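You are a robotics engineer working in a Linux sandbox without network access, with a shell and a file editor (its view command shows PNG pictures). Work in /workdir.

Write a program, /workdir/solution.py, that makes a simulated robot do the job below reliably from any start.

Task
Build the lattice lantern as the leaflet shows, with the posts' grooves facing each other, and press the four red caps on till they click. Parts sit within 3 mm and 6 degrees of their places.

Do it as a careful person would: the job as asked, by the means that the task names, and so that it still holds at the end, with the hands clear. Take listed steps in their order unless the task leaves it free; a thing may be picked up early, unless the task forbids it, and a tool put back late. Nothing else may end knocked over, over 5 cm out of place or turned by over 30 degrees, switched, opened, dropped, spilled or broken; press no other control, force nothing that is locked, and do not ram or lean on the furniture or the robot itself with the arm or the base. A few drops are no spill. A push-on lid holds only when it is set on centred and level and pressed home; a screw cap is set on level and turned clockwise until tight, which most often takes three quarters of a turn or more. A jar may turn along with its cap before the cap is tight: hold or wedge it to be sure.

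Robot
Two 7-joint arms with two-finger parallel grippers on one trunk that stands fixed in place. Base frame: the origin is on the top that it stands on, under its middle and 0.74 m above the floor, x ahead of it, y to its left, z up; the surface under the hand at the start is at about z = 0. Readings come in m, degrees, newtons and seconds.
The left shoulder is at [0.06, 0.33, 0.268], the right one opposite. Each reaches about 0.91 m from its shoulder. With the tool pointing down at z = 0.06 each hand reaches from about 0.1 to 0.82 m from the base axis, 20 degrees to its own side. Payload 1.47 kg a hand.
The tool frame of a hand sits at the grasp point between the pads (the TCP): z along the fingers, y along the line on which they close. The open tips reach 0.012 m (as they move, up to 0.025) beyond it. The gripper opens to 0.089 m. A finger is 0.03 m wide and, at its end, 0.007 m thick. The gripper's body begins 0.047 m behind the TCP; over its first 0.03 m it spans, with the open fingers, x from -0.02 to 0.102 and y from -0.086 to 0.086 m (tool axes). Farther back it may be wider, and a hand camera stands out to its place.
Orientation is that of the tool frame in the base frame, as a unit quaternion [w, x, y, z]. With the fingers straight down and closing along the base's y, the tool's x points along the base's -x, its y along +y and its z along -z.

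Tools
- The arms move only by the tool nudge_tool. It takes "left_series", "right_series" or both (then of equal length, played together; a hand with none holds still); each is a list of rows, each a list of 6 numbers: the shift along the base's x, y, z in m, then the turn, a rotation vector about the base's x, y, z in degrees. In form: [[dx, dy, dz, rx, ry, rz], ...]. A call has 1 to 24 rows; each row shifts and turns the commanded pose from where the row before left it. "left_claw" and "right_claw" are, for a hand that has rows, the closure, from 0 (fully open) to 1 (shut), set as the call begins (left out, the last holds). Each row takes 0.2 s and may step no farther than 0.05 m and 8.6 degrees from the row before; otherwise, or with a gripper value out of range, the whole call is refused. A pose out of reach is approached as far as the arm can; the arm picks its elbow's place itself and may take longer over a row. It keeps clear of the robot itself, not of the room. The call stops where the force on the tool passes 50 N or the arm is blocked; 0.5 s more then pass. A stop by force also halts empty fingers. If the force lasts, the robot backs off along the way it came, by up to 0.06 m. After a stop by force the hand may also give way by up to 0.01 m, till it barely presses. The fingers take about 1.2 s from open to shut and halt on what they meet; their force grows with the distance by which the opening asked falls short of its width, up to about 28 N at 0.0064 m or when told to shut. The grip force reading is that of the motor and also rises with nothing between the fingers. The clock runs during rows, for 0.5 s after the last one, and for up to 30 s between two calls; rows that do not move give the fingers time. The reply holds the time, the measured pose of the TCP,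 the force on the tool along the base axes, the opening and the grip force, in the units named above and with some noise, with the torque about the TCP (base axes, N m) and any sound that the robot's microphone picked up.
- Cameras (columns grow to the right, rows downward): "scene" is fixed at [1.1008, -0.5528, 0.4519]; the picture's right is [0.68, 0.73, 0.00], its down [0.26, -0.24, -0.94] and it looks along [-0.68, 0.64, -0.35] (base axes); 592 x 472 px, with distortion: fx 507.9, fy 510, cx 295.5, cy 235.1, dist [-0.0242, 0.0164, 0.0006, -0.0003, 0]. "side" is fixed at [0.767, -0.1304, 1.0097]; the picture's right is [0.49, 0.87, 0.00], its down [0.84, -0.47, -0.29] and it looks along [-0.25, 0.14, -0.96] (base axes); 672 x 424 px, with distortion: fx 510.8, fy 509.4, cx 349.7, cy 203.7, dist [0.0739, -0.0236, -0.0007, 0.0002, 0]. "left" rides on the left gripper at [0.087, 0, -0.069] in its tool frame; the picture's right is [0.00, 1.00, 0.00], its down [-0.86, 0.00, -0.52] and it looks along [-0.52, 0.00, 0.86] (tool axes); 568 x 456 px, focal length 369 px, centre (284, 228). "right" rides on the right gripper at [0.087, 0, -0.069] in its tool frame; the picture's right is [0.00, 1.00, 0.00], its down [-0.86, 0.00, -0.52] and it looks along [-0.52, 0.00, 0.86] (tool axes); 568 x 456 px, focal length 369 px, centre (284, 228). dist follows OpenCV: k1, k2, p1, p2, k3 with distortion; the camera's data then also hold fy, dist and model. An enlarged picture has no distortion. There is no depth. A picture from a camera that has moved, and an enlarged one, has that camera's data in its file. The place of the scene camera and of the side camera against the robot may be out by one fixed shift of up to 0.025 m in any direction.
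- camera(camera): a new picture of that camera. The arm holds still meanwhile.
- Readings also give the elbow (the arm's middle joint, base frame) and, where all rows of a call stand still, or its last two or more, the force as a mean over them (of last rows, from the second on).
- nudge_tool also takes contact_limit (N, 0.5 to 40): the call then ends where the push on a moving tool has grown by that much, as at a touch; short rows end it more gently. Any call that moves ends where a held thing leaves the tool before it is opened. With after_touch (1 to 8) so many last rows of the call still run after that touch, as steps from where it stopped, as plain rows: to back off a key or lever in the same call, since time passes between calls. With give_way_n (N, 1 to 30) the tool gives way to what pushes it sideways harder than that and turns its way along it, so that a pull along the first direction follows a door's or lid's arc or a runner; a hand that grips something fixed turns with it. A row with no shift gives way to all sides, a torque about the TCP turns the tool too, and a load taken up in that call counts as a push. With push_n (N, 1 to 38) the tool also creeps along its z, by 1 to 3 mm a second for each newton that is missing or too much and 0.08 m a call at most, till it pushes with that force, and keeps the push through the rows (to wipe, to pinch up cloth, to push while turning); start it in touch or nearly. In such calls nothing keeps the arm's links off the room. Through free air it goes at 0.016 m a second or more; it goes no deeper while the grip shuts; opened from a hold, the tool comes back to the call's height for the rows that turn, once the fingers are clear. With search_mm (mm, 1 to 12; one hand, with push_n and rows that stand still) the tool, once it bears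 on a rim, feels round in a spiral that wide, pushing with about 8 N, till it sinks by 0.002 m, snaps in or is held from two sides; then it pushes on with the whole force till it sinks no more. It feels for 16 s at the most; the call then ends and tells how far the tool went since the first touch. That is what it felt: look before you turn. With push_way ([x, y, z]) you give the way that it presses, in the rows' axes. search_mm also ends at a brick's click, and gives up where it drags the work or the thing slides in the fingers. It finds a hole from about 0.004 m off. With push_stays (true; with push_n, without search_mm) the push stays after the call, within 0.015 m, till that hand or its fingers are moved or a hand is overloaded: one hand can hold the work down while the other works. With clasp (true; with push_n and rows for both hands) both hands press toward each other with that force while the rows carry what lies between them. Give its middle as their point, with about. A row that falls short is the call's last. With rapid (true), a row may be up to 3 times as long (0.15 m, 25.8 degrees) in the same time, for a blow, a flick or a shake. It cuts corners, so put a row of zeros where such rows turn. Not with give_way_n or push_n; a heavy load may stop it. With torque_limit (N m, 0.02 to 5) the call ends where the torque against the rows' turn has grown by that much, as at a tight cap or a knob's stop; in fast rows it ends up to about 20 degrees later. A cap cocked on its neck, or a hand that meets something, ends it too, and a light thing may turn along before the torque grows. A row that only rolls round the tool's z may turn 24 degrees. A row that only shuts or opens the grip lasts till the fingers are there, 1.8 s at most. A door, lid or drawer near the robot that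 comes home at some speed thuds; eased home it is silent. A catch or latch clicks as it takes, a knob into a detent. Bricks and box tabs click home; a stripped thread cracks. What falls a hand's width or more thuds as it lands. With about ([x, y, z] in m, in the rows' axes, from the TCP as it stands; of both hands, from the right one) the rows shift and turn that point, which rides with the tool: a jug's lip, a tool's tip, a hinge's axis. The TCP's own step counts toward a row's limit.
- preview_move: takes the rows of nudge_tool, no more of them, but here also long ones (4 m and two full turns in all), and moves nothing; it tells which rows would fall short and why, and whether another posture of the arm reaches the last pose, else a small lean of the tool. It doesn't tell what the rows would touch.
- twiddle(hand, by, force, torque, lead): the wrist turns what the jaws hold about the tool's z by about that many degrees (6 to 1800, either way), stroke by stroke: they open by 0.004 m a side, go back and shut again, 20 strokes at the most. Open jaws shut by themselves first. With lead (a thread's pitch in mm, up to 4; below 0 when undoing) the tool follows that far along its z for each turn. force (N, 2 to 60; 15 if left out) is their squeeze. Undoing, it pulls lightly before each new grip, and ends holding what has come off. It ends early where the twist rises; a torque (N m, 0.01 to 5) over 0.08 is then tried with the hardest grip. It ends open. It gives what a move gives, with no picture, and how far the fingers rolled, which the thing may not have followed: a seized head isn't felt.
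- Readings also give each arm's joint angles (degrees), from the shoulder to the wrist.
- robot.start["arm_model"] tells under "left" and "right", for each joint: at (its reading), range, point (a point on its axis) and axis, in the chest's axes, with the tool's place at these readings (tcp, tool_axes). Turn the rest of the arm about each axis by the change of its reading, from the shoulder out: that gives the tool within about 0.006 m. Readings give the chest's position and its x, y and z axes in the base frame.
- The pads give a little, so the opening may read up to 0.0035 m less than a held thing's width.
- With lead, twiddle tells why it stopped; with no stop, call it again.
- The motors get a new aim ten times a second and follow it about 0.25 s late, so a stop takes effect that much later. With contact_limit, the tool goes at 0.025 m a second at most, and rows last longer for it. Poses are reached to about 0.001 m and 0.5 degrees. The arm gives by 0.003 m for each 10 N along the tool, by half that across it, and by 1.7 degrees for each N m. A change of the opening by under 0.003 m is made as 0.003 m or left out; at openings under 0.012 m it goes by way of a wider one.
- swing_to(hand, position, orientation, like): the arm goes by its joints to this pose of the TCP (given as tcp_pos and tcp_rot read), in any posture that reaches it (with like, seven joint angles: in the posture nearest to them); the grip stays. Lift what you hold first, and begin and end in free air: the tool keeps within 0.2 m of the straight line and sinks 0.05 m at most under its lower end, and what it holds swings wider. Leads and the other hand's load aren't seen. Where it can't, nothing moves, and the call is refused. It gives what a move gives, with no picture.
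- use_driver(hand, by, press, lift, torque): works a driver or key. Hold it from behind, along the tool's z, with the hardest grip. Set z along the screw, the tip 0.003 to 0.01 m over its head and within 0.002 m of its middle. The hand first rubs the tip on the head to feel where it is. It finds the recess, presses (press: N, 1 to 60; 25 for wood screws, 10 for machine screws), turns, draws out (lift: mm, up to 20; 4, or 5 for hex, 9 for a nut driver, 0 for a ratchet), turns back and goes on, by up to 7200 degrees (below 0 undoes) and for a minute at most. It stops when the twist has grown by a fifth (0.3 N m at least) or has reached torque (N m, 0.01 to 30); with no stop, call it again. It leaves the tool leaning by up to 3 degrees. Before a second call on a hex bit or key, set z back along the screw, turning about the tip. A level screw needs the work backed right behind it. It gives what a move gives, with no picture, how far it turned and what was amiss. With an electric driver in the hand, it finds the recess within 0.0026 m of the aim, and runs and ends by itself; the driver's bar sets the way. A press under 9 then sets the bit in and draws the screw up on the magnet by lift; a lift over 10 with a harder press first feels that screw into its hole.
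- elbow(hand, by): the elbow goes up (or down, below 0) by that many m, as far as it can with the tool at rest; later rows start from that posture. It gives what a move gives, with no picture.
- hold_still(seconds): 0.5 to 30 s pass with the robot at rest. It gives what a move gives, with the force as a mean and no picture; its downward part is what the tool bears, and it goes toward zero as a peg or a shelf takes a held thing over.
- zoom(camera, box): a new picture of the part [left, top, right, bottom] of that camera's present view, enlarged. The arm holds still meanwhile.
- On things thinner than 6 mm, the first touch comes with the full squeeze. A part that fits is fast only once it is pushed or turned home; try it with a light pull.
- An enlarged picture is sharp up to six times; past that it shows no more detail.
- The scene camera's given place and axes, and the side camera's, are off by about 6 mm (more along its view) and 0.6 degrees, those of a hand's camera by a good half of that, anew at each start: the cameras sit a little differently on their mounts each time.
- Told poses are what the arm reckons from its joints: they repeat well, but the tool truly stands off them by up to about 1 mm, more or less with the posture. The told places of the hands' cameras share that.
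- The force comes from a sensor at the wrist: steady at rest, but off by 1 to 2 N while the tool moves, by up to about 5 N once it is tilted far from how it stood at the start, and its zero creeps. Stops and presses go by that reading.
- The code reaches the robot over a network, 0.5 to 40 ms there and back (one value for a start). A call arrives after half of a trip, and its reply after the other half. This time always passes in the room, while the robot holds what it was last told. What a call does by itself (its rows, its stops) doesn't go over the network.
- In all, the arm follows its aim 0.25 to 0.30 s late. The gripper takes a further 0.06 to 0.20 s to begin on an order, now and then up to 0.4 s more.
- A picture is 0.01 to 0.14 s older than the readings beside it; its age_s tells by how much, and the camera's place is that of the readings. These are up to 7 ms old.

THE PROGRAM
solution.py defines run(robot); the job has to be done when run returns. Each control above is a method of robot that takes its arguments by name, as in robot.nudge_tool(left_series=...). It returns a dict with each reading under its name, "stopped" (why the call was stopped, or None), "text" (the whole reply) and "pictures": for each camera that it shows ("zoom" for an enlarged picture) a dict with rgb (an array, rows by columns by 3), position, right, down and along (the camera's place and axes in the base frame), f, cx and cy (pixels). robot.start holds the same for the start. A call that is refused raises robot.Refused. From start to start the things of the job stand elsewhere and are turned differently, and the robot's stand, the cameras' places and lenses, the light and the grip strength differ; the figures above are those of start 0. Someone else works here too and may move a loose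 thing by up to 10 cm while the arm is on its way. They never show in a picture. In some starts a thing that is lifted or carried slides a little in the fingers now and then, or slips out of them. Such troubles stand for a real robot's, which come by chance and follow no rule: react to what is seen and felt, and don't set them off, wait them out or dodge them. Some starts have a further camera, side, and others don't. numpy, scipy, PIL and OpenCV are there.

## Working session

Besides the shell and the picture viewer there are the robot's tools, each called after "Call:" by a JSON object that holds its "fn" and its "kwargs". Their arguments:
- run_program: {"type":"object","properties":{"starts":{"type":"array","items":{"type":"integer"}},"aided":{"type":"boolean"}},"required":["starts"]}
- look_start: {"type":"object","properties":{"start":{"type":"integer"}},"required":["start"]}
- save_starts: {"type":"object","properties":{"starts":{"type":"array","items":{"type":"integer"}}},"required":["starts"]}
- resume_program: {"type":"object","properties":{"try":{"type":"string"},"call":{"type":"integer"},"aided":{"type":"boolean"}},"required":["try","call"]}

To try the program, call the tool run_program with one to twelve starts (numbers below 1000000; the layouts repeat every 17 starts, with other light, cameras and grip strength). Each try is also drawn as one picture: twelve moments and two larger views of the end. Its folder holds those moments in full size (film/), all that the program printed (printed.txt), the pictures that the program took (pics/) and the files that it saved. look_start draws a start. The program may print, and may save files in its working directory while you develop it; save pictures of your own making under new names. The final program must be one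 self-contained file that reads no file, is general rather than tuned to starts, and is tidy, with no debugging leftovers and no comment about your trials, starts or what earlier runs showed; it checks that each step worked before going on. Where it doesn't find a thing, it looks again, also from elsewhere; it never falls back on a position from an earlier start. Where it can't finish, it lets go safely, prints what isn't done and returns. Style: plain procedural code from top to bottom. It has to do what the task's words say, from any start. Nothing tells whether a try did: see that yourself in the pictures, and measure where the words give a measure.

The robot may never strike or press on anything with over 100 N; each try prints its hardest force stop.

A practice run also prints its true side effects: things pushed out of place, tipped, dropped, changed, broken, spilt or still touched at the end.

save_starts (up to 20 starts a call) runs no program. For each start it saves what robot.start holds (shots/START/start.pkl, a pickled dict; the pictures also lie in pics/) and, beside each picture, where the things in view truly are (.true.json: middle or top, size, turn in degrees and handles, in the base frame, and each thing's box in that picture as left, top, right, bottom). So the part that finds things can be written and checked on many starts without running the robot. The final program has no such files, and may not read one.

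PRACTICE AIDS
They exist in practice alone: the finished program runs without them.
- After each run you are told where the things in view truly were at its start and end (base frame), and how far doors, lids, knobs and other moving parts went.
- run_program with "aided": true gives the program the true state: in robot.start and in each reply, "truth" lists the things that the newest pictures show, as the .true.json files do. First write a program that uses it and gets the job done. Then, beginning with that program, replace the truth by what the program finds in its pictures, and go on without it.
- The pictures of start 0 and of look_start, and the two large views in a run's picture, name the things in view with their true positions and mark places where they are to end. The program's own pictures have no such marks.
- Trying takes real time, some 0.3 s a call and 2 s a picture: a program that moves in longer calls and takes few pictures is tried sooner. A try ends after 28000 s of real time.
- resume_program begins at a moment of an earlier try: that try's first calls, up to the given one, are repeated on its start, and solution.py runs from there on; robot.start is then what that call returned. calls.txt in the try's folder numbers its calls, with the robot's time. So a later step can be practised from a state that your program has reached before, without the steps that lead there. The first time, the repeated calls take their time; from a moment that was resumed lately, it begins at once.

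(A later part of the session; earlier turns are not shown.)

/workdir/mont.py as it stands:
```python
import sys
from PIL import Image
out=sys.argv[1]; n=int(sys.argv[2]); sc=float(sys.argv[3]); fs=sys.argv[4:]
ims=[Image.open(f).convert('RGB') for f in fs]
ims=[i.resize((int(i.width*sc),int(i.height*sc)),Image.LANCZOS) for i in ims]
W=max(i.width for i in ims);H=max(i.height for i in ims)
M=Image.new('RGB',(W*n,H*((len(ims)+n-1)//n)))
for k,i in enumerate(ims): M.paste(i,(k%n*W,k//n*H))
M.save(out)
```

```bash
cd /workdir; mkdir -p src; cat > src/10_kin.py <<'E'
# ---------------------------------------------------------------- poses (4 x 4 matrices, metres, degrees)

def unit(v):
    v = np.asarray(v, float)
    return v / np.maximum(np.linalg.norm(v, axis=-1, keepdims=True), 1e-12)


def shift(x=0.0, y=0.0, z=0.0):
    pose = np.eye(4)
    pose[:3, 3] = x, y, z
    return pose


def turn(axis, degrees):
    pose = np.eye(4)
    axis = np.eye(3)["xyz".index(axis)] if isinstance(axis, str) else unit(axis)
    pose[:3, :3] = Rotation.from_rotvec(axis * np.radians(degrees)).as_matrix()
    return pose


def twist(step):
    """The pose that shifts by step[:3] and turns by the rotation vector step[3:] (radians)."""
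    pose = shift(*step[:3])
    pose[:3, :3] = Rotation.from_rotvec(step[3:]).as_matrix()
    return pose


def untwist(pose):
    return np.r_[pose[:3, 3], Rotation.from_matrix(pose[:3, :3]).as_rotvec()]


def carry(pose, points):
    return np.asarray(points, float) @ pose[:3, :3].T + pose[:3, 3]


def gap(a, b):
    """Distance and angle between two poses."""
    step = untwist(inv(a) @ b)
    return norm(step[:3]), np.degrees(norm(step[3:]))


def heading(pose):
    return np.degrees(np.arctan2(pose[1, 0], pose[0, 0]))


def pointing(yaw, pitch=0.0):
    """Fingers down and the camera looking towards yaw; a pitch above 0 lifts the camera over the fingers."""
    return turn("z", yaw) @ turn("y", 180 + pitch)


# ---------------------------------------------------------------- the arms' kinematics

def chain(arm, joints):
    """For each row of joint angles: the motions of the seven links, then the tool's pose."""
    angles = np.radians(np.atleast_2d(joints) - arm["at"])
    links = np.empty((len(angles), 8, 4, 4))
    pose = np.eye(4)
    for j, cross in enumerate(arm["cross"]):
        a = angles[:, j, None, None]
        pose = pose @ (np.eye(4) + np.sin(a) * cross + (1 - np.cos(a)) * (cross @ cross))
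        links[:, j] = pose
    links[:, 7] = pose @ arm["tool"]
    return links


def read_arm(start, hand):
    """The arm's model in the base frame, restated for all joints at zero."""
    told = start["arm_model"][hand]
    chest = shift(*start["chest position"])
    chest[:3, :3] = np.transpose(start["chest axes"])
    tool = shift(*told["tcp"])
    tool[:3, :3] = Rotation.from_matrix(np.transpose(told["tool_axes"])).as_matrix()
    arm = dict(at=np.array(told["at"]), range=np.array(told["range"]), tool=chest @ tool,
               point=carry(chest, told["point"]), axis=unit(told["axis"]) @ chest[:3, :3].T)
    for restate in (True, False):
        arm["cross"] = np.zeros((7, 4, 4))
        arm["cross"][:, :3, :3] = np.cross(np.eye(3), arm["axis"][:, None])
        arm["cross"][:, :3, 3] = np.cross(arm["point"], arm["axis"])
        if restate:
            links = chain(arm, np.zeros(7))[0]
            arm.update(at=np.zeros(7), tool=links[7],
                       point=np.array([carry(links[j], arm["point"][j]) for j in range(7)]),
                       axis=np.array([links[j, :3, :3] @ arm["axis"][j] for j in range(7)]))
    return arm


def solve_arm(hand, poses, seeds=None):
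    """Elbow-up joint angles for each tool pose, and the degrees left to the nearest limit (below 0: no reach)."""
    arm = ARMS[hand]
    poses = np.reshape(poses, (-1, 4, 4))
    if seeds is None:
        wrist = poses[:, :3, 3] - 0.25 * poses[:, :3, 2] - arm["point"][0]
        joints = np.tile([0.0, 10, 0, 100, 0, 80, 0], (len(poses), 1))
        joints[:, 0] = np.degrees(np.arctan2(wrist[:, 1], wrist[:, 0])) * arm["axis"][0, 2]
        rest = np.swapaxes(chain(arm, joints)[:, 7], 1, 2)[:, :3, :3] @ poses[:, :3, :3]
        roll = np.arctan2(rest[:, 1, 0] - rest[:, 0, 1], rest[:, 0, 0] + rest[:, 1, 1])
        joints[:, 6] = np.degrees(roll) * np.sign(arm["axis"][6] @ arm["tool"][:3, 2])
    else:
        joints = np.array(np.broadcast_to(seeds, (len(poses), 7)), float)
    free = [0, 1, 3, 4, 5, 6]
    open_ = np.arange(len(poses))
    for _ in range(25):
        links = chain(arm, joints[open_])
        tool, goal = links[:, 7], poses[open_]
        error = np.c_[goal[:, :3, 3] - tool[:, :3, 3],
                      0.3 * Rotation.from_matrix(goal[:, :3, :3] @ np.swapaxes(tool[:, :3, :3], 1, 2)).as_rotvec()]
        far = norm(error, axis=1) > 1e-4
        open_, links, error = open_[far], links[far], error[far]
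        if not len(open_):
            break
        axes = np.einsum("njab,jb->nja", links[:, free, :3, :3], arm["axis"][free])
        points = np.einsum("njab,jb->nja", links[:, free, :3, :3], arm["point"][free]) + links[:, free, :3, 3]
        slopes = np.concatenate([np.cross(axes, links[:, 7, None, :3, 3] - points), 0.3 * axes], axis=2)
        step = np.linalg.solve(slopes @ np.swapaxes(slopes, 1, 2) + 1e-4 * np.eye(6), slopes @ error[..., None])[..., 0]
        step *= np.minimum(1, 0.35 / np.abs(step).max(axis=1, keepdims=True))
        joints[np.ix_(open_, free)] += np.degrees(step)
    if seeds is None:
        joints = (joints + 180) % 360 - 180
    room = np.minimum(joints - arm["range"][:, 0], arm["range"][:, 1] - joints).min(axis=1)
    room = np.minimum(room, np.minimum(joints[:, 3] - ELBOW_STRAIGHT, np.abs(joints[:, 5]) - 8))
    room[open_] = -1
    return joints, room

E
cat > src/00_head.py <<'E'
"""Builds the lattice lantern of the leaflet with two arms and their hand cameras."""
import cv2
import numpy as np
from numpy.linalg import inv, norm
from scipy.spatial.transform import Rotation

HANDS = ("left", "right")
ELBOW_STRAIGHT = 26       # joint 4 reads about this with the arm stretched out
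ARMS = {}                 # hand -> kinematic model
NOW = {}                  # the robot and its newest readings


E
cat > dev2.py <<'E'
import pickle
LOG=[]
np.set_printoptions(precision=2,suppress=True,linewidth=200)
def init(robot):
    NOW.update(robot.start); NOW['robot']=robot
    for h in HANDS: ARMS[h]=read_arm(robot.start,h)
def call(name,**k):
    r=getattr(NOW['robot'],name)(**k); NOW.update(r); LOG.append((name,k,{a:b for a,b in NOW.items() if a!='robot'})); return r
def tool(h):
    q=NOW[h+'_tcp_rot']; T=shift(*NOW[h+'_tcp_pos']); T[:3,:3]=Rotation.from_quat([*q[1:],q[0]]).as_matrix(); return T
def rep(tag,h,T):
    A=tool(h); print(tag,h,'t',NOW['time_s'],'err',(A[:3,3]-T[:3,3])*1e3,np.degrees(Rotation.from_matrix(A[:3,:3]@T[:3,:3].T).as_rotvec()),'F',NOW[h+'_contact_force'],'q',NOW[h+'_joint angles'],NOW['stopped'] or '')
def move(h,T,step=0.04,claw=None,v=False,**k):
    A=tool(h); d=T[:3,3]-A[:3,3]; w=np.degrees(Rotation.from_matrix(T[:3,:3]@A[:3,:3].T).as_rotvec())
    n=int(max(1,np.ceil(norm(d)/step),np.ceil(norm(w)/8)))
    rows=[[float(v) for v in np.r_[d,w]/n]]*n+[[0]*6]
    if claw is not None: k[h+'_claw']=claw
    for i in range(0,len(rows),24):
        r=call('nudge_tool',**{h+'_series':rows[i:i+24]},**k)
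        if r['stopped']: break
    if v or r['stopped']: rep('move',h,T)
    return r
def swing(h,T,v=False):
    q,room=solve_arm(h,T); x=Rotation.from_matrix(T[:3,:3]).as_quat()
    try: r=call('swing_to',hand=h,position=T[:3,3].tolist(),orientation=[x[3],*x[:3].tolist()],like=q[0].tolist())
    except NOW['robot'].Refused as e: print('REFUSED',e,q,room); return
    if v or r['stopped']: rep('swing',h,T); print('   want',q[0],room)
    call('nudge_tool',**{h+'_series':[[0]*6]})
    if v: rep('  then',h,T)
def claw(h,c):
    r=call('nudge_tool',**{h+'_series':[[0]*6],h+'_claw':c}); print('claw',c,r[h+'_width'],r[h+'_grip_force'],r[h+'_contact_force']); return r
MOUNT=shift(0.087,0,-0.069); MOUNT[:3,:3]=np.array([[0,1,0],[-0.8554,0,-0.518],[-0.518,0,0.8554]]).T
def zoom(h,P,size):
    c=carry(inv(tool(h)@MOUNT),P); u=c[:2]/c[2]*369.1+[284,228]; s=max(48,size/2*369/c[2])
    u=np.clip(u,[s,s*.8],[568-s,456-s*.8])
    return call('zoom',camera=h,box=[int(u[0]-s),int(u[1]-s*.8),int(u[0]+s),int(u[1]+s*.8)])
def aim(P,dist,yaw,pitch):
    T=pointing(yaw,pitch); T[:3,3]=np.array(P)-(T@MOUNT@shift(0,0,dist))[:3,3]; return T
def at(x,y,z,yaw=0,pitch=0): return shift(x,y,z)@pointing(yaw,pitch)
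def dump(): pickle.dump(LOG,open('log.pkl','wb'))
E
cat > /tmp/main.py <<'E'
def run(robot):
    init(robot)
    swing('right',at(0.45,-0.1,0.30,100),1)
    swing('left',aim([0.47,-0.1,0.30],0.25,-80,-58.8),1)
    print(NOW['text'])
    move('left',aim([0.45,-0.1,0.335],0.28,-80,-58.8),v=1)
    swing('right',at(0.45,-0.1,0.30,10),1)
    call('camera',camera='left')
    swing('right',at(0.45,-0.1,0.30,-80),1)
    for c in [0,0.5,0.78]:
        claw('right',c); zoom('left',[0.45,-0.1,0.335],0.22)
    for d in [0.0002,0.0002,0.0005,-0.0002,-0.0005,0,0]:
        r=call('nudge_tool',right_series=[[d,0,d,0,0,0],[0]*6]); print(d,r['right_tcp_pos'],r['right_tcp_rot'])
    claw('right',0.5)
    swing('right',at(0.546,-0.305,0.25,0),1)
    move('right',at(0.546,-0.305,0.16,0),v=1)
    claw('right',1)
    move('right',at(0.546,-0.305,0.36,0),v=1)
    swing('right',at(0.47,0.02,0.43,10),1)
    zoom('left',[0.47,0.02,0.30],0.05)
    move('right',at(0.47,0.02,0.345,10),v=1)
    zoom('left',[0.47,0.02,0.30],0.22)
    move('right',at(0.546,-0.305,0.36,0),v=1)
    move('right',at(0.546,-0.305,0.19,0),v=1)
    move('right',at(0.546,-0.305,0.155,0),v=1,contact_limit=8)
    claw('right',0.5)
    move('right',at(0.546,-0.305,0.26,0),v=1)
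    claw('right',0.1)
    swing('right',at(0.623,-0.314,0.28,170),1)
    dump()
E
cat src/00_head.py src/10_kin.py dev2.py /tmp/main.py > solution.py
cat > /tmp/t.py <<'E'
import sys; sys.path.insert(0,'/workdir')
from solution import *
import time
st=pickle.load(open('shots/1/start.pkl','rb'))
for h in HANDS: ARMS[h]=read_arm(st,h)
print(solve_arm('right',[at(0.45,-0.1,0.30,y) for y in (100,10,-80,170)]+[at(0.623,-0.314,0.28,170)]))
print(solve_arm('left',[aim([0.47,-0.1,0.30],0.25,-80,-58.8),at(0.425,0.09,0.15,-90,-90)@turn('z',90),at(0.425,0.09,0.15,-90,-90)@turn('z',-90)]))
P=[at(np.random.uniform(.3,.7),np.random.uniform(-.2,.4),.1,np.random.uniform(0,360),np.random.uniform(-45,45)) for i in range(1000)]
t=time.time(); q,r=solve_arm('left',P); print(time.time()-t,(r>0).mean())
E
python3 /tmp/t.py
```

```text
Traceback (most recent call last):
  File "/tmp/t.py", line 6, in <module>
    print(solve_arm('right',[at(0.45,-0.1,0.30,y) for y in (100,10,-80,170)]+[at(0.623,-0.314,0.28,170)]))
          ~~~~~~~~~^^^^^^^^^^^^^^^^^^^^^^^^^^^^^^^^^^^^^^^^^^^^^^^^^^^^^^^^^^^^^^^^^^^^^^^^^^^^^^^^^^^^^^
  File "/workdir/solution.py", line 124, in solve_arm
    points = np.einsum("njab,jb->nja", links[:, free, :3, :3], arm["point"][free]) + links[:, free, :3, 3]
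             ~~~~~~~~~~~~~~~~~~~~~~~~~~~~~~~~~~~~~~~~~~~~~~~~~~~~~~~~~~~~~~~~~~~~~~^~~~~~~~~~~~~~~~~~~~~~~
ValueError: operands could not be broadcast together with shapes (5,6,3) (6,5,3) 
```

```bash
cd /workdir; python3 - <<'E'
s=open('src/10_kin.py').read()
s=s.replace('''        axes = np.einsum("njab,jb->nja", links[:, free, :3, :3], arm["axis"][free])
        points = np.einsum("njab,jb->nja", links[:, free, :3, :3], arm["point"][free]) + links[:, free, :3, 3]
        slopes = np.concatenate([np.cross(axes, links[:, 7, None, :3, 3] - points), 0.3 * axes], axis=2)
''','''        axes = np.einsum("njab,jb->nja", links[:, :7, :3, :3], arm["axis"])
        points = np.einsum("njab,jb->nja", links[:, :7, :3, :3], arm["point"]) + links[:, :7, :3, 3]
        slopes = np.concatenate([np.cross(axes, links[:, 7:, :3, 3] - points), 0.3 * axes], axis=2)[:, free]
''')
open('src/10_kin.py','w').write(s)
E
cat src/00_head.py src/10_kin.py dev2.py /tmp/main.py > solution.py; python3 /tmp/t.py
```

```text
(array([[  30.54,   -5.16,    0.  ,  110.79,   -0.  ,   74.36,  110.54],
       [  30.53,   -5.15,    0.  ,  110.79,   -0.  ,   74.36, -159.47],
       [  30.53,   -5.17,    0.  ,  110.81,   -0.  ,   74.36,  -69.48],
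       [  30.54,   -5.17,    0.  ,  110.81,   -0.  ,   74.36,   40.54],
       [   1.63,   17.03,    0.  ,   86.69,   -0.  ,   76.28,   11.63]]), array([64.46, 15.53, 66.36, 66.36, 60.69]))
(array([[ 19.71, -19.49,   0.  , 135.88,  69.65,  52.41,  79.07],
       [ -1.13,  21.55,   0.  , 139.59,  88.94,  90.36, -71.16],
       [ -1.13,  21.58,   0.  , 139.58,  88.94,  90.36, 108.83]]), array([44.41, 41.41, 41.42]))
0.04409623146057129 0.829
```

Call:
{"fn": "run_program", "kwargs": {"starts": [1]}}

```text
start 1: the program ran to its end; ended at 64 s after 42 calls; force stops 0; side effects: none; picture: runs/005_start1/film.png
truly, at the start (base frame, m): oak lantern base middle [0.425, 0.02, 0.029], turned 90.0 degrees; red candle cup middle [0.623, -0.314, 0.024], turned -145.0 degrees; battery candle middle [0.579, 0.143, 0.037], turned -99.0 degrees; grooved walnut post middle [0.546, -0.305, 0.096], turned 90.0 degrees; lattice panel middle [0.492, 0.325, 0.064], turned 90.0 degrees; maple rail middle [0.32, 0.162, 0.022], turned -137.0 degrees; grooved walnut post middle [0.492, -0.305, 0.096], turned 90.0 degrees; lattice panel middle [0.444, 0.325, 0.064], turned 90.0 degrees; maple rail middle [0.404, 0.21, 0.022], turned -105.0 degrees; grooved walnut post middle [0.438, -0.305, 0.096], turned 90.0 degrees; lattice panel middle [0.396, 0.325, 0.064], turned 90.0 degrees; maple rail middle [0.444, 0.185, 0.022], turned 90.0 degrees; grooved walnut post middle [0.384, -0.305, 0.096], turned 90.0 degrees; lattice panel middle [0.348, 0.325, 0.064], turned 90.0 degrees; maple rail middle [0.492, 0.185, 0.022], turned 90.0 degrees; oak top frame middle [0.41, -0.163, 0.017], turned 90.0 degrees
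truly, at the end (base frame, m): oak lantern base middle [0.425, 0.02, 0.029], turned 90.0 degrees; red candle cup middle [0.623, -0.314, 0.024], turned -145.0 degrees; battery candle middle [0.579, 0.143, 0.037], turned -99.0 degrees; grooved walnut post middle [0.546, -0.305, 0.096], turned 90.0 degrees; lattice panel middle [0.492, 0.325, 0.064], turned 90.0 degrees; maple rail middle [0.32, 0.162, 0.022], turned -137.0 degrees; grooved walnut post middle [0.492, -0.305, 0.096], turned 90.0 degrees; lattice panel middle [0.444, 0.325, 0.064], turned 90.0 degrees; maple rail middle [0.404, 0.21, 0.022], turned -105.0 degrees; grooved walnut post middle [0.438, -0.305, 0.096], turned 90.0 degrees; lattice panel middle [0.396, 0.325, 0.064], turned 90.0 degrees; maple rail middle [0.444, 0.185, 0.022], turned 90.0 degrees; grooved walnut post middle [0.384, -0.305, 0.096], turned 90.0 degrees; lattice panel middle [0.348, 0.325, 0.064], turned 90.0 degrees; maple rail middle [0.492, 0.185, 0.022], turned 90.0 degrees; oak top frame middle [0.41, -0.163, 0.017], turned 90.0 degrees
, -0.1002, 0.3001] [0.001, 0.642, 0.767, 0.001]
0.0005 [0.4504, -0.0994, 0.301] [0.001, 0.642, 0.767, 0.001]
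-0.0002 [0.4504, -0.0994, 0.301] [0.001, 0.642, 0.767, 0.001]
-0.0005 [0.4497, -0.1003, 0.2998] [0.001, 0.642, 0.767, 0.001]
0 [0.4497, -0.1003, 0.2999] [0.001, 0.642, 0.767, 0.001]
0 [0.4497, -0.1002, 0.2998] [0.001, 0.642, 0.767, 0.001]
claw 0.5 0.0449 0.0 [0.3, -0.2, -0.1]
swing right t 37.5 err [-0.2  0.4  0. ] [-0.11  0.11  0.11] F [0.4, -0.3, 0.1] q [-34.2, 3.1, 38.1, 110.4, -2.2, 67.3, -175.5] 
   want [   2.95    2.44    0.    110.41   -0.     67.15 -177.06] [-2.06]
  then right t 38.2 err [-0.3  0.4  0.1] [-0.23  0.11 -0.  ] F [0.4, -0.3, 0.0] q [-34.1, 3.1, 38.0, 110.4, -2.3, 67.3, -175.4] 
move right t 39.6 err [ 0.5  0.2 -0.2] [0.23 0.   0.  ] F [0.1, -0.2, 0.1] q [-32.5, 9.5, 36.7, 119.3, -6.9, 53.2, -172.0] 
claw 1 0.0201 26.8 [0.2, -0.2, -0.1]
move right t 42.8 err [ 0.1 -0.4  0.7] [0.23 0.   0.  ] F [0.2, -0.2, -0.3] q [-55.4, 4.0, 60.7, 92.7, -3.4, 85.3, -174.5] 
swing right t 45.4 err [-0.1  0.7 -0.4] [-0.11 -0.01 -0.24] F [0.4, 0.0, -0.2] q [39.9, 19.1, 1.1, 58.6, -0.5, 102.3, -148.9] 
   want [  40.49   19.01    0.     58.64   -0.    102.35 -149.52] [25.48]
  then right t 46.2 err [ 0.   0.2 -0.3] [-0.11 -0.01 -0.24] F [0.5, 0.0, -0.2] q [39.8, 19.1, 1.2, 58.7, -0.5, 102.3, -149.0] 
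move right t 47.5 err [ 0.2 -0.6  2.5] [ 0.48 -0.19  0.21] F [0.4, -0.8, 3.8] q [38.7, 12.3, 1.9, 82.1, -0.2, 85.2, -149.6] 
move right t 50.5 err [-0.6  0.7 -1.6] [-0.34  0.34  0.23] F [0.5, -0.4, -0.2] q [-37.5, 2.9, 42.1, 92.9, -2.3, 85.3, -175.5] 
move right t 52.2 err [-0.2  0.5 -0.8] [ 0.11 -0.11 -0.34] F [0.4, -0.1, -0.1] q [-46.0, 8.3, 50.9, 117.1, -7.6, 57.7, -171.1] 
move right t 54.4 err [1.1 0.2 4.5] [0.11 0.   0.23] F [0.0, -0.1, 0.3] q [-44.5, 11.8, 49.6, 119.1, -11.1, 53.7, -169.2] stopped in row 2 (right hand): the force on the tool changed by as much as was asked; the commanded pose now lies on the row's line, as far along as the tool got
claw 0.5 0.0446 0.1 [0.4, -0.1, -0.2]
move right t 57.1 err [-0.4  0.   0. ] [0.11 0.   0.23] F [0.4, -0.1, -0.3] q [-46.3, 3.1, 50.3, 109.3, -2.5, 68.7, -175.4] 
claw 0.1 0.0805 0.1 [0.4, -0.1, -0.2]
swing right t 62.8 err [-0.2  0.4  0.6] [-0.  -0.  -0.1] F [0.3, 0.0, -0.2] q [0.8, 17.0, 1.0, 86.7, -0.3, 76.3, 12.0] 
   want [ 1.63 17.03  0.   86.69 -0.   76.28 11.63] [60.69]
  then right t 63.5 err [-0.2  0.4  0.4] [ 0.11 -0.01  0.02] F [0.2, 0.0, -0.3] q [0.8, 17.0, 1.1, 86.7, -0.3, 76.3, 11.9]
```

```bash
cd /workdir; head -28 runs/005_start1/printed.txt | grep -v '^left_\|^right_\|^chest' | cut -c1-220; cat runs/005_start1/calls.txt | head -8; ls runs/005_start1/pics/*.png | tail -n +5 | xargs -n1 basename | tr '\n' ' '; python3 mont.py v/a.png 3 1 $(ls runs/005_start1/pics/*.png | tail -n +5)
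```

```text
swing right t 5.7 err [ 0.1 -0.3  0. ] [-0.09  0.07  0.23] F [0.0, -0.3, 0.1] q [35.9, -5.1, -5.2, 110.8, -0.5, 74.4, 110.7] 
   want [ 30.54  -5.16   0.   110.79  -0.    74.36 110.54] [64.46]
  then right t 6.4 err [ 0.  -0.4  0.2] [-0.07 -0.09  0.23] F [0.0, -0.2, 0.0] q [35.9, -5.2, -5.2, 110.8, -0.5, 74.4, 110.7] 
swing left t 11.6 err [ 0.04  0.1  -0.28] [-0.06 -0.31  0.05] F [-0.1, -0.1, 0.1] q [21.2, -19.6, -1.3, 136.1, 69.5, 51.8, 78.9] 
   want [ 19.71 -19.49   0.   135.88  69.65  52.41  79.07] [44.41]
  then left t 12.3 err [ 0.04  0.3  -0.08] [ 0.02 -0.3   0.04] F [-0.3, -0.1, 0.0] q [21.3, -19.6, -1.3, 136.1, 69.4, 51.8, 78.9] 
time_s: 12.3
left joints allow a turn about the tool's z of: [260.0, -90.0]
1 5.7 s swing_to
2 6.4 s nudge_tool
3 11.6 s swing_to
4 12.3 s nudge_tool
5 13.5 s nudge_tool
6 19.5 s swing_to
7 20.2 s nudge_tool
8 20.2 s camera
011_left.png 015_zoom.png 018_zoom.png 020_zoom.png 039_zoom.png 041_zoom.png 
```

View /workdir/v/a.png

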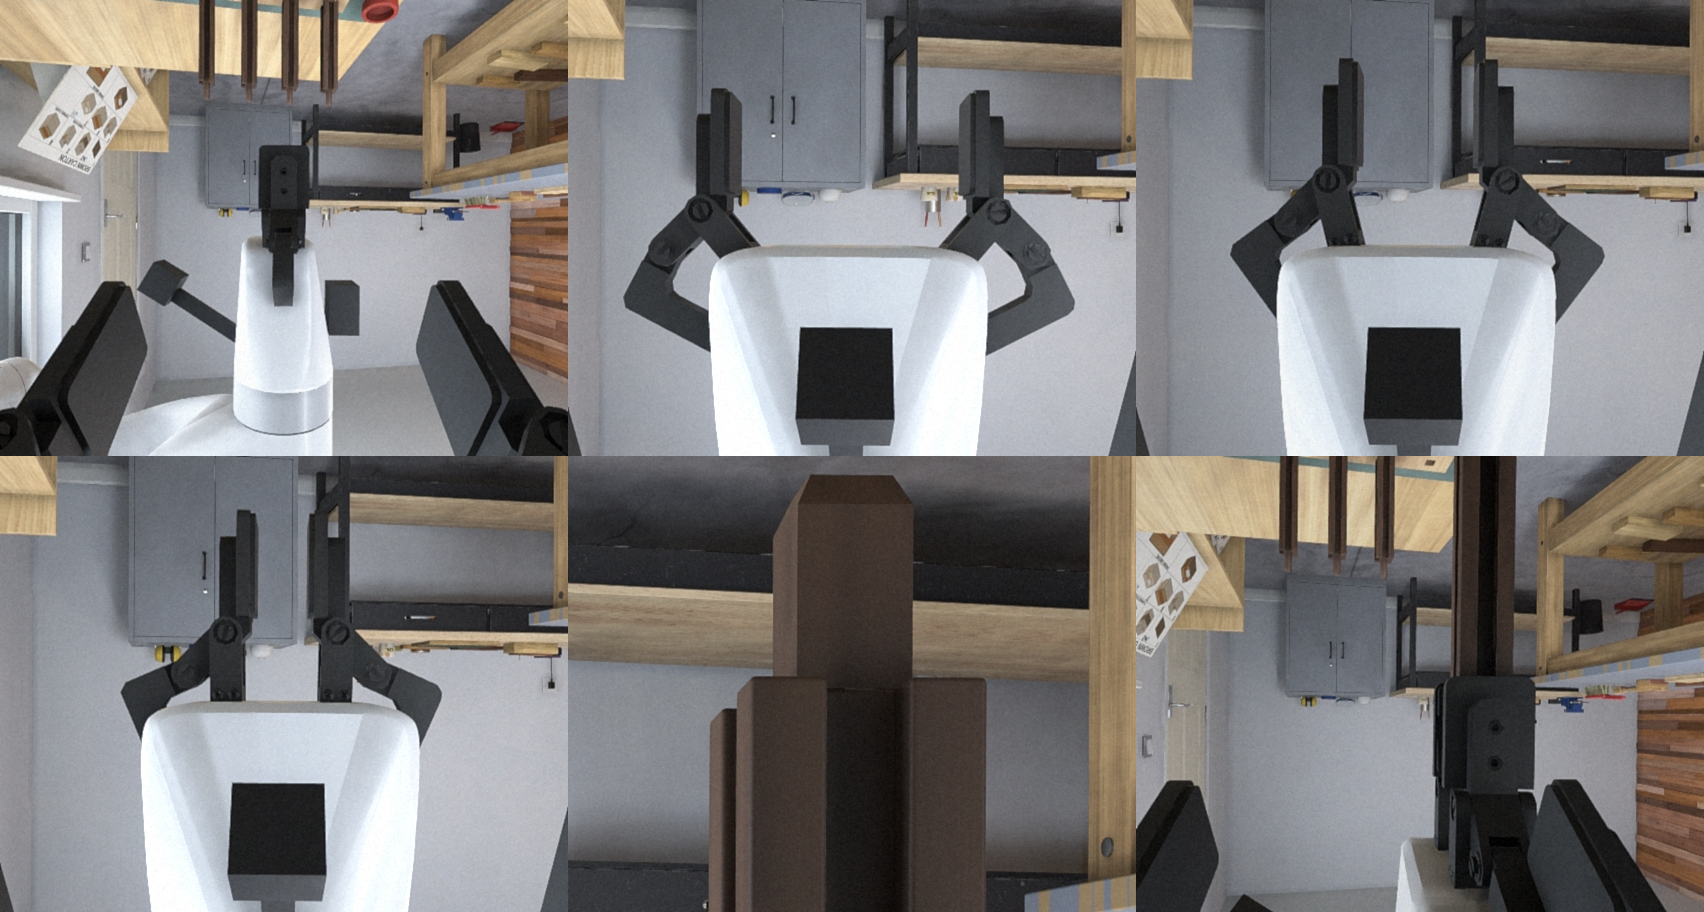

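```bash
cd /workdir; cat > rect.py <<'E'
import json,numpy as np,cv2,pickle
from scipy.spatial.transform import Rotation
def load(f):
    c=json.load(open(f.replace('.png','.json'))); c={k:np.array(v) if isinstance(v,list) else v for k,v in c.items()}; c['rgb']=cv2.imread(f); return c
def ray(c,u,v): return c['along']+c['right']*(u-c['cx'])/c['f']+c['down']*(v-c['cy'])/c['f']
def onz(c,u,v,z): r=ray(c,u,v); return c['position']+r*(z-c['position'][2])/r[2]
def proj(c,P):
    d=np.array(P)-c['position']; z=d@c['along']; return np.stack([c['cx']+c['f']*(d@c['right'])/z,c['cy']+c['f']*(d@c['down'])/z],-1)
def rect(c,O,ex,ey,xr,yr,ppm,tick=10,gamma=1):
    xs=np.arange(xr[0],xr[1],1/ppm); ys=np.arange(yr[1],yr[0],-1/ppm)
    P=np.array(O)+(xs[None,:,None]*np.array(ex)+ys[:,None,None]*np.array(ey))/1000
    u=proj(c,P).astype(np.float32); im=cv2.remap(c['rgb'],u[...,0],u[...,1],cv2.INTER_CUBIC)
    im=(255*(im/255.)**gamma).astype(np.uint8); o=im.copy()
    for x in range(int(np.ceil(xr[0]/tick))*tick,int(xr[1]),tick):
        i=int(round((x-xr[0])*ppm)); cv2.line(o,(i,0),(i,len(im)),(0,255,255),1)
    for y in range(int(np.ceil(yr[0]/tick))*tick,int(yr[1]),tick):
        i=int(round((yr[1]-y)*ppm)); cv2.line(o,(0,i),(im.shape[1],i),(0,255,255),1)
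    im=cv2.addWeighted(im,.72,o,.28,0)
    for x in range(int(np.ceil(xr[0]/tick))*tick,int(xr[1]),tick): cv2.putText(im,str(x),(int((x-xr[0])*ppm)+1,10),0,.35,(0,255,255))
    for y in range(int(np.ceil(yr[0]/tick))*tick,int(yr[1]),tick): cv2.putText(im,str(y),(0,int((yr[1]-y)*ppm)-1),0,.35,(0,255,255))
    return im
def shots(run):
    out=[]
    for n,k,r in pickle.load(open(run+'/log.pkl','rb')):
        if n in('zoom','camera'):
            c=dict(r['pictures']['zoom' if n=='zoom' else k['camera']]); c['rgb']=c['rgb'][...,::-1].copy()
            for h in('left','right'):
                q=r[h+'_tcp_rot']; T=np.eye(4); T[:3,3]=r[h+'_tcp_pos']; T[:3,:3]=Rotation.from_quat([*q[1:],q[0]]).as_matrix(); c[h+'T']=T; c[h+'w']=r[h+'_width']
            out.append(c)
    return out
def tile(ims,n,f):
    rows=[]
    for i in range(0,len(ims),n):
        r=ims[i:i+n]; H=max(a.shape[0] for a in r); rows.append(np.hstack([np.pad(a,((0,H-a.shape[0]),(0,4),(0,0))) for a in r]))
    W=max(a.shape[1] for a in rows); cv2.imwrite(f,np.vstack([np.pad(a,((0,4),(0,W-a.shape[1]),(0,0))) for a in rows]))
E
cat > /tmp/t.py <<'E'
import sys; sys.path.insert(0,'/workdir')
from rect import *
c=load('runs/003_start1/pics/021_zoom.png'); print(onz(c,212,301,0.05),[onz(c,u,v,0.024) for u,v in[(14,162),(315,55),(407,317),(150,390)]])
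c=load('runs/003_start1/pics/028_left.png'); print([onz(c,u,v,0.022) for u,v in[(171,224),(389,250),(498,170)]])
S=shots('runs/005_start1'); ims=[]
T=S[0]['rightT']; ims.append(rect(S[0],T[:3,3],T[:3,0],-T[:3,2],(-70,120),(-35,190),2.6,20,.7))
for c in S[1:4]: T=c['rightT']; print(c['rightw']); ims.append(rect(c,T[:3,3],T[:3,1],-T[:3,2],(-100,100) if c is S[1] else (-20,90),(-35,130),3.5,10,.6))
tile(ims,4,'v/a.png')
E
python3 /tmp/t.py
```

```text
[ 0.55700558 -0.17613265  0.05      ] [array([ 0.53444176, -0.22530731,  0.024     ]), array([ 0.50741802, -0.15273708,  0.024     ]), array([ 0.58106533, -0.12597488,  0.024     ]), array([ 0.60773605, -0.19837176,  0.024     ])]
[array([0.57890111, 0.08037958, 0.022     ]), array([0.59688325, 0.20540655, 0.022     ]), array([0.54680798, 0.25442609, 0.022     ])]
0.0888
0.0449
0.0201
```

View /workdir/v/a.png

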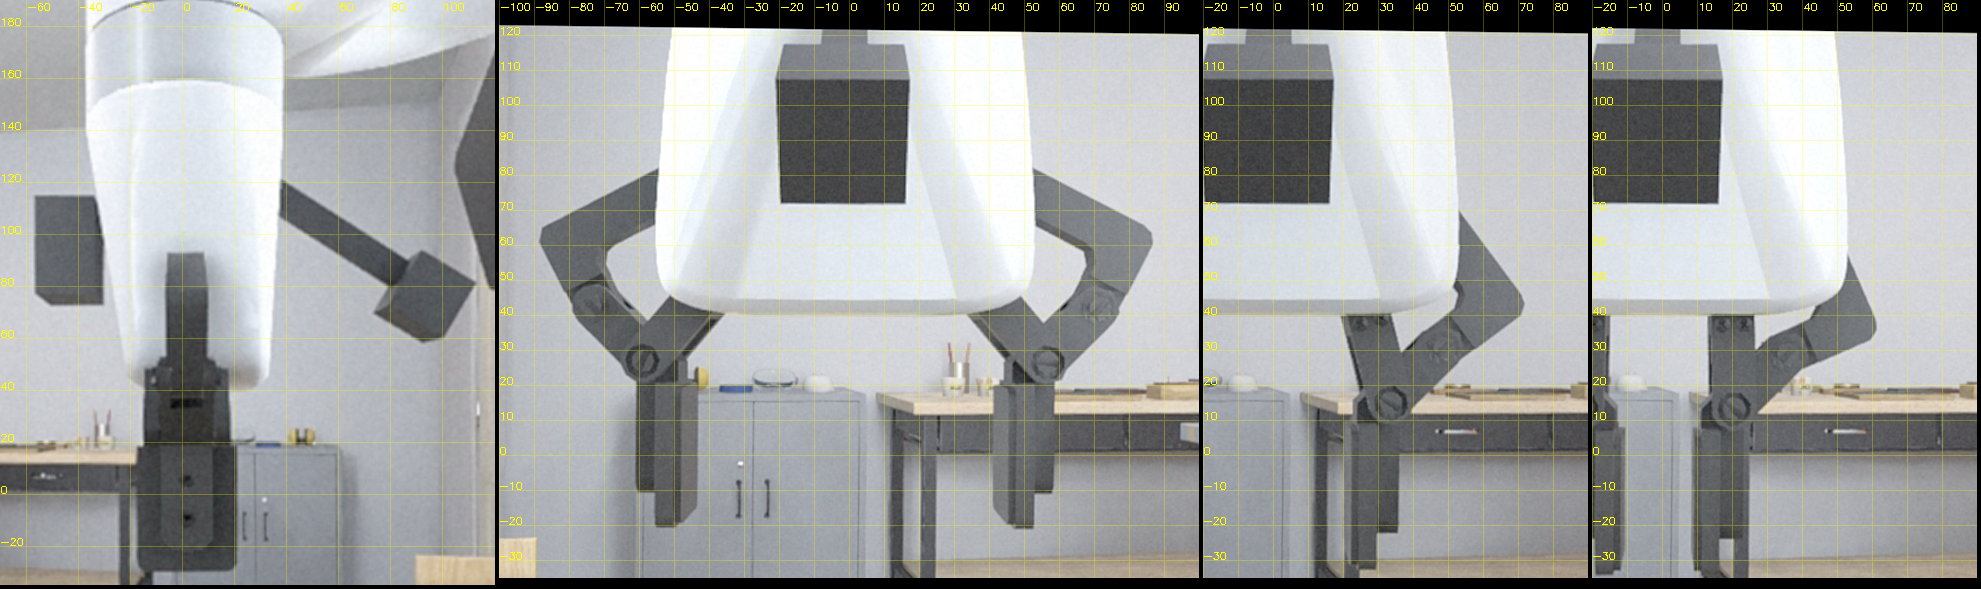

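```bash
cd /workdir; cat > /tmp/main.py <<'E'
def grab(h,x,y,z,yaw,c0):
    swing(h,at(x,y,0.27,yaw)); move(h,at(x,y,z,yaw),claw=c0); claw(h,1); move(h,at(x,y,0.27,yaw))
def put(h,x,y,z,yaw,c0):
    swing(h,at(x,y,0.27,yaw)); move(h,at(x,y,z+0.01,yaw)); move(h,at(x,y,z-0.002,yaw),contact_limit=5);claw(h,c0); move(h,at(x,y,0.27,yaw))
def run(robot):
    init(robot)
    swing('right',at(0.5,-0.2,0.3,90))
    swing('left',aim([0.48,-0.06,0.30],0.2,-90,-58.8))
    for x,y,z,yaw,c0,sz in [(0.623,-0.314,0.043,180,0.1,0.08),(0.5577,-0.1756,0.066,110.4,0.5,0.11),(0.492,0.185,0.043,90,0.6,0.12)]:
        if y>0: swing('left',at(0.4,0.42,0.3,90))
        grab('right',x,y,z,yaw,c0)
        swing('right',at(0.48,-0.06,0.33,180))
        if y>0: swing('left',aim([0.48,-0.06,0.30],0.2,-90,-58.8))
        zoom('left',[0.48,-0.06,0.30],sz)
        swing('right',at(0.48,-0.06,0.33,90)); zoom('left',[0.48,-0.06,0.30],sz if y<0 else 0.05)
        swing('right',at(0.48,-0.09,0.315,90,-60)); zoom('left',[0.48,-0.06,0.30],sz)
        swing('right',at(0.48,-0.1,0.33,90))
        if y>0: swing('left',at(0.4,0.42,0.3,90))
        put('right',x,y,z,yaw,c0)
    swing('right',aim([0.48,0.1,0.30],0.2,90,-58.8)); claw('right',0)
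    grab('left',0.492,0.325,0.12,90,0.65)
    swing('left',at(0.48,0.1,0.37,180)); zoom('right',[0.48,0.1,0.315],0.14); zoom('right',[0.44,0.1,0.27],0.04)
    swing('left',at(0.48,0.15,0.39,90)); zoom('right',[0.48,0.1,0.29],0.04); call('camera',camera='left')
    put('left',0.492,0.325,0.12,90,0.65)
    grab('left',0.579,0.143,0.05,90,0.3)
    swing('left',at(0.48,0.1,0.32,90)); zoom('right',[0.48,0.1,0.305],0.09)
    put('left',0.579,0.143,0.05,90,0.0)
    swing('right',at(0.45,-0.2,0.3,90))
    swing('left',aim([0.597,0.205,0.022],0.25,90,31)); move('left',aim([0.597,0.205,0.022],0.17,90,31));zoom('left',[0.597,0.205,0.022],0.05)
    move('left',aim([0.579,0.08,0.022],0.17,90,31));zoom('left',[0.579,0.08,0.022],0.05)
    move('left',aim([0.579,0.08,0.022],0.25,90,31))
    swing('left',aim([0.579,0.08,0.022],0.22,-10,-20)); zoom('left',[0.579,0.08,0.022],0.05)
    dump()
E
cat src/00_head.py src/10_kin.py dev2.py /tmp/main.py > solution.py
```

```text
(no output)
```

Call:
{"fn": "run_program", "kwargs": {"starts": [1]}}

```text
start 1: the program ran to its end; ended at 177 s after 124 calls; force stops 0; side effects: none; picture: runs/006_start1/film.png
truly, at the start (base frame, m): oak lantern base middle [0.425, 0.02, 0.029], turned 90.0 degrees; red candle cup middle [0.623, -0.314, 0.024], turned -145.0 degrees; battery candle middle [0.579, 0.143, 0.037], turned -99.0 degrees; grooved walnut post middle [0.546, -0.305, 0.096], turned 90.0 degrees; lattice panel middle [0.492, 0.325, 0.064], turned 90.0 degrees; maple rail middle [0.32, 0.162, 0.022], turned -137.0 degrees; grooved walnut post middle [0.492, -0.305, 0.096], turned 90.0 degrees; lattice panel middle [0.444, 0.325, 0.064], turned 90.0 degrees; maple rail middle [0.404, 0.21, 0.022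], turned -105.0 degrees; grooved walnut post middle [0.438, -0.305, 0.096], turned 90.0 degrees; lattice panel middle [0.396, 0.325, 0.064], turned 90.0 degrees; maple rail middle [0.444, 0.185, 0.022], turned 90.0 degrees; grooved walnut post middle [0.384, -0.305, 0.096], turned 90.0 degrees; lattice panel middle [0.348, 0.325, 0.064], turned 90.0 degrees; maple rail middle [0.492, 0.185, 0.022], turned 90.0 degrees; oak top frame middle [0.41, -0.163, 0.017], turned 90.0 degrees
truly, at the end (base frame, m): oak lantern base middle [0.425, 0.02, 0.029], turned 90.0 degrees; red candle cup middle [0.623, -0.314, 0.024], turned -146.0 degrees; battery candle middle [0.579, 0.143, 0.037], turned -99.0 degrees; grooved walnut post middle [0.546, -0.305, 0.096], turned 90.0 degrees; lattice panel middle [0.492, 0.325, 0.064], turned 90.0 degrees; maple rail middle [0.32, 0.162, 0.022], turned -137.0 degrees; grooved walnut post middle [0.492, -0.305, 0.096], turned 90.0 degrees; lattice panel middle [0.444, 0.325, 0.064], turned 90.0 degrees; maple rail middle [0.404, 0.21, 0.022], turned -105.0 degrees; grooved walnut post middle [0.438, -0.305, 0.096], turned 90.0 degrees; lattice panel middle [0.396, 0.325, 0.064], turned 90.0 degrees; maple rail middle [0.444, 0.185, 0.022], turned 90.0 degrees; grooved walnut post middle [0.384, -0.305, 0.096], turned 90.0 degrees; lattice panel middle [0.348, 0.325, 0.064], turned 90.0 degrees; maple rail middle [0.535, 0.104, 0.022], turned 118.0 degrees; oak top frame middle [0.41, -0.163, 0.017], turned 90.0 degrees
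claw 1 0.0508 27.0 [0.2, 0.0, 0.2]
move right t 41.0 err [-0.1 -0.2  2.3] [-0.   -0.34 -0.11] F [0.4, 0.1, 0.6] q [2.3, 31.5, -0.7, 106.2, 0.6, 42.0, 1.3] stopped in row 2 (right hand): the force on the tool changed by as much as was asked; the commanded pose now lies on the row's line, as far along as the tool got
claw 0.1 0.0805 0.1 [0.4, 0.1, 0.1]
claw 1 0.0221 27.0 [1.1, 0.3, 0.9]
claw 0.5 0.0446 0.0 [0.0, 0.2, 0.0]
claw 1 0.0 22.3 [0.5, 0.1, 0.1]
claw 0.6 0.036 0.0 [0.3, 0.1, 0.0]
claw 0 0.0888 0.1 [-0.1, -0.5, -0.2]
claw 1 0.0059 26.1 [0.9, 0.0, -0.5]
move left t 141.8 err [0.5 0.  2. ] [-0.    0.   -0.08] F [0.6, 0.0, 0.4] q [-0.5, 1.9, 1.1, 134.0, 0.0, 44.0, -89.4] stopped in row 2 (left hand): the force on the tool changed by as much as was asked; the commanded pose now lies on the row's line, as far along as the tool got
claw 0.65 0.0307 0.1 [0.5, -0.2, -0.2]
claw 1 0.0373 25.9 [0.3, 0.0, -0.3]
claw 0.0 0.0888 0.0 [0.5, 0.0, -0.5]
```

```bash
cd /workdir; cat > /tmp/t.py <<'E'
import sys; sys.path.insert(0,'/workdir')
from rect import *
S=shots('runs/006_start1'); ims=[]; print(len(S))
def side(c,h,xr,yr,ppm,tick=5,off=0):
    T=c[h+'T']; ex=np.array([1.,0,0]); return rect(c,T[:3,3]+[0,off,0],ex,[0,0,1],xr,yr,ppm,tick,.7)
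ims=[side(S[0],'right',(-35,35),(-50,0),8),S[2]['rgb'],side(S[3],'right',(-50,50),(-75,0),6),side(S[4],'right',(-50,50),(-75,0),6),S[5]['rgb'],side(S[9],'left',(-60,60),(-115,0),4.5,10)]
tile(ims,3,'v/a.png')
ims=[side(S[10],'left',(-55,-20),(-115,-85),16,2),S[11]['rgb'],S[12]['rgb'],side(S[13],'left',(-30,30),(-50,15),7),S[14]['rgb'],S[16]['rgb']]
tile(ims,3,'v/b.png')
E
python3 /tmp/t.py
```

```text
17
```

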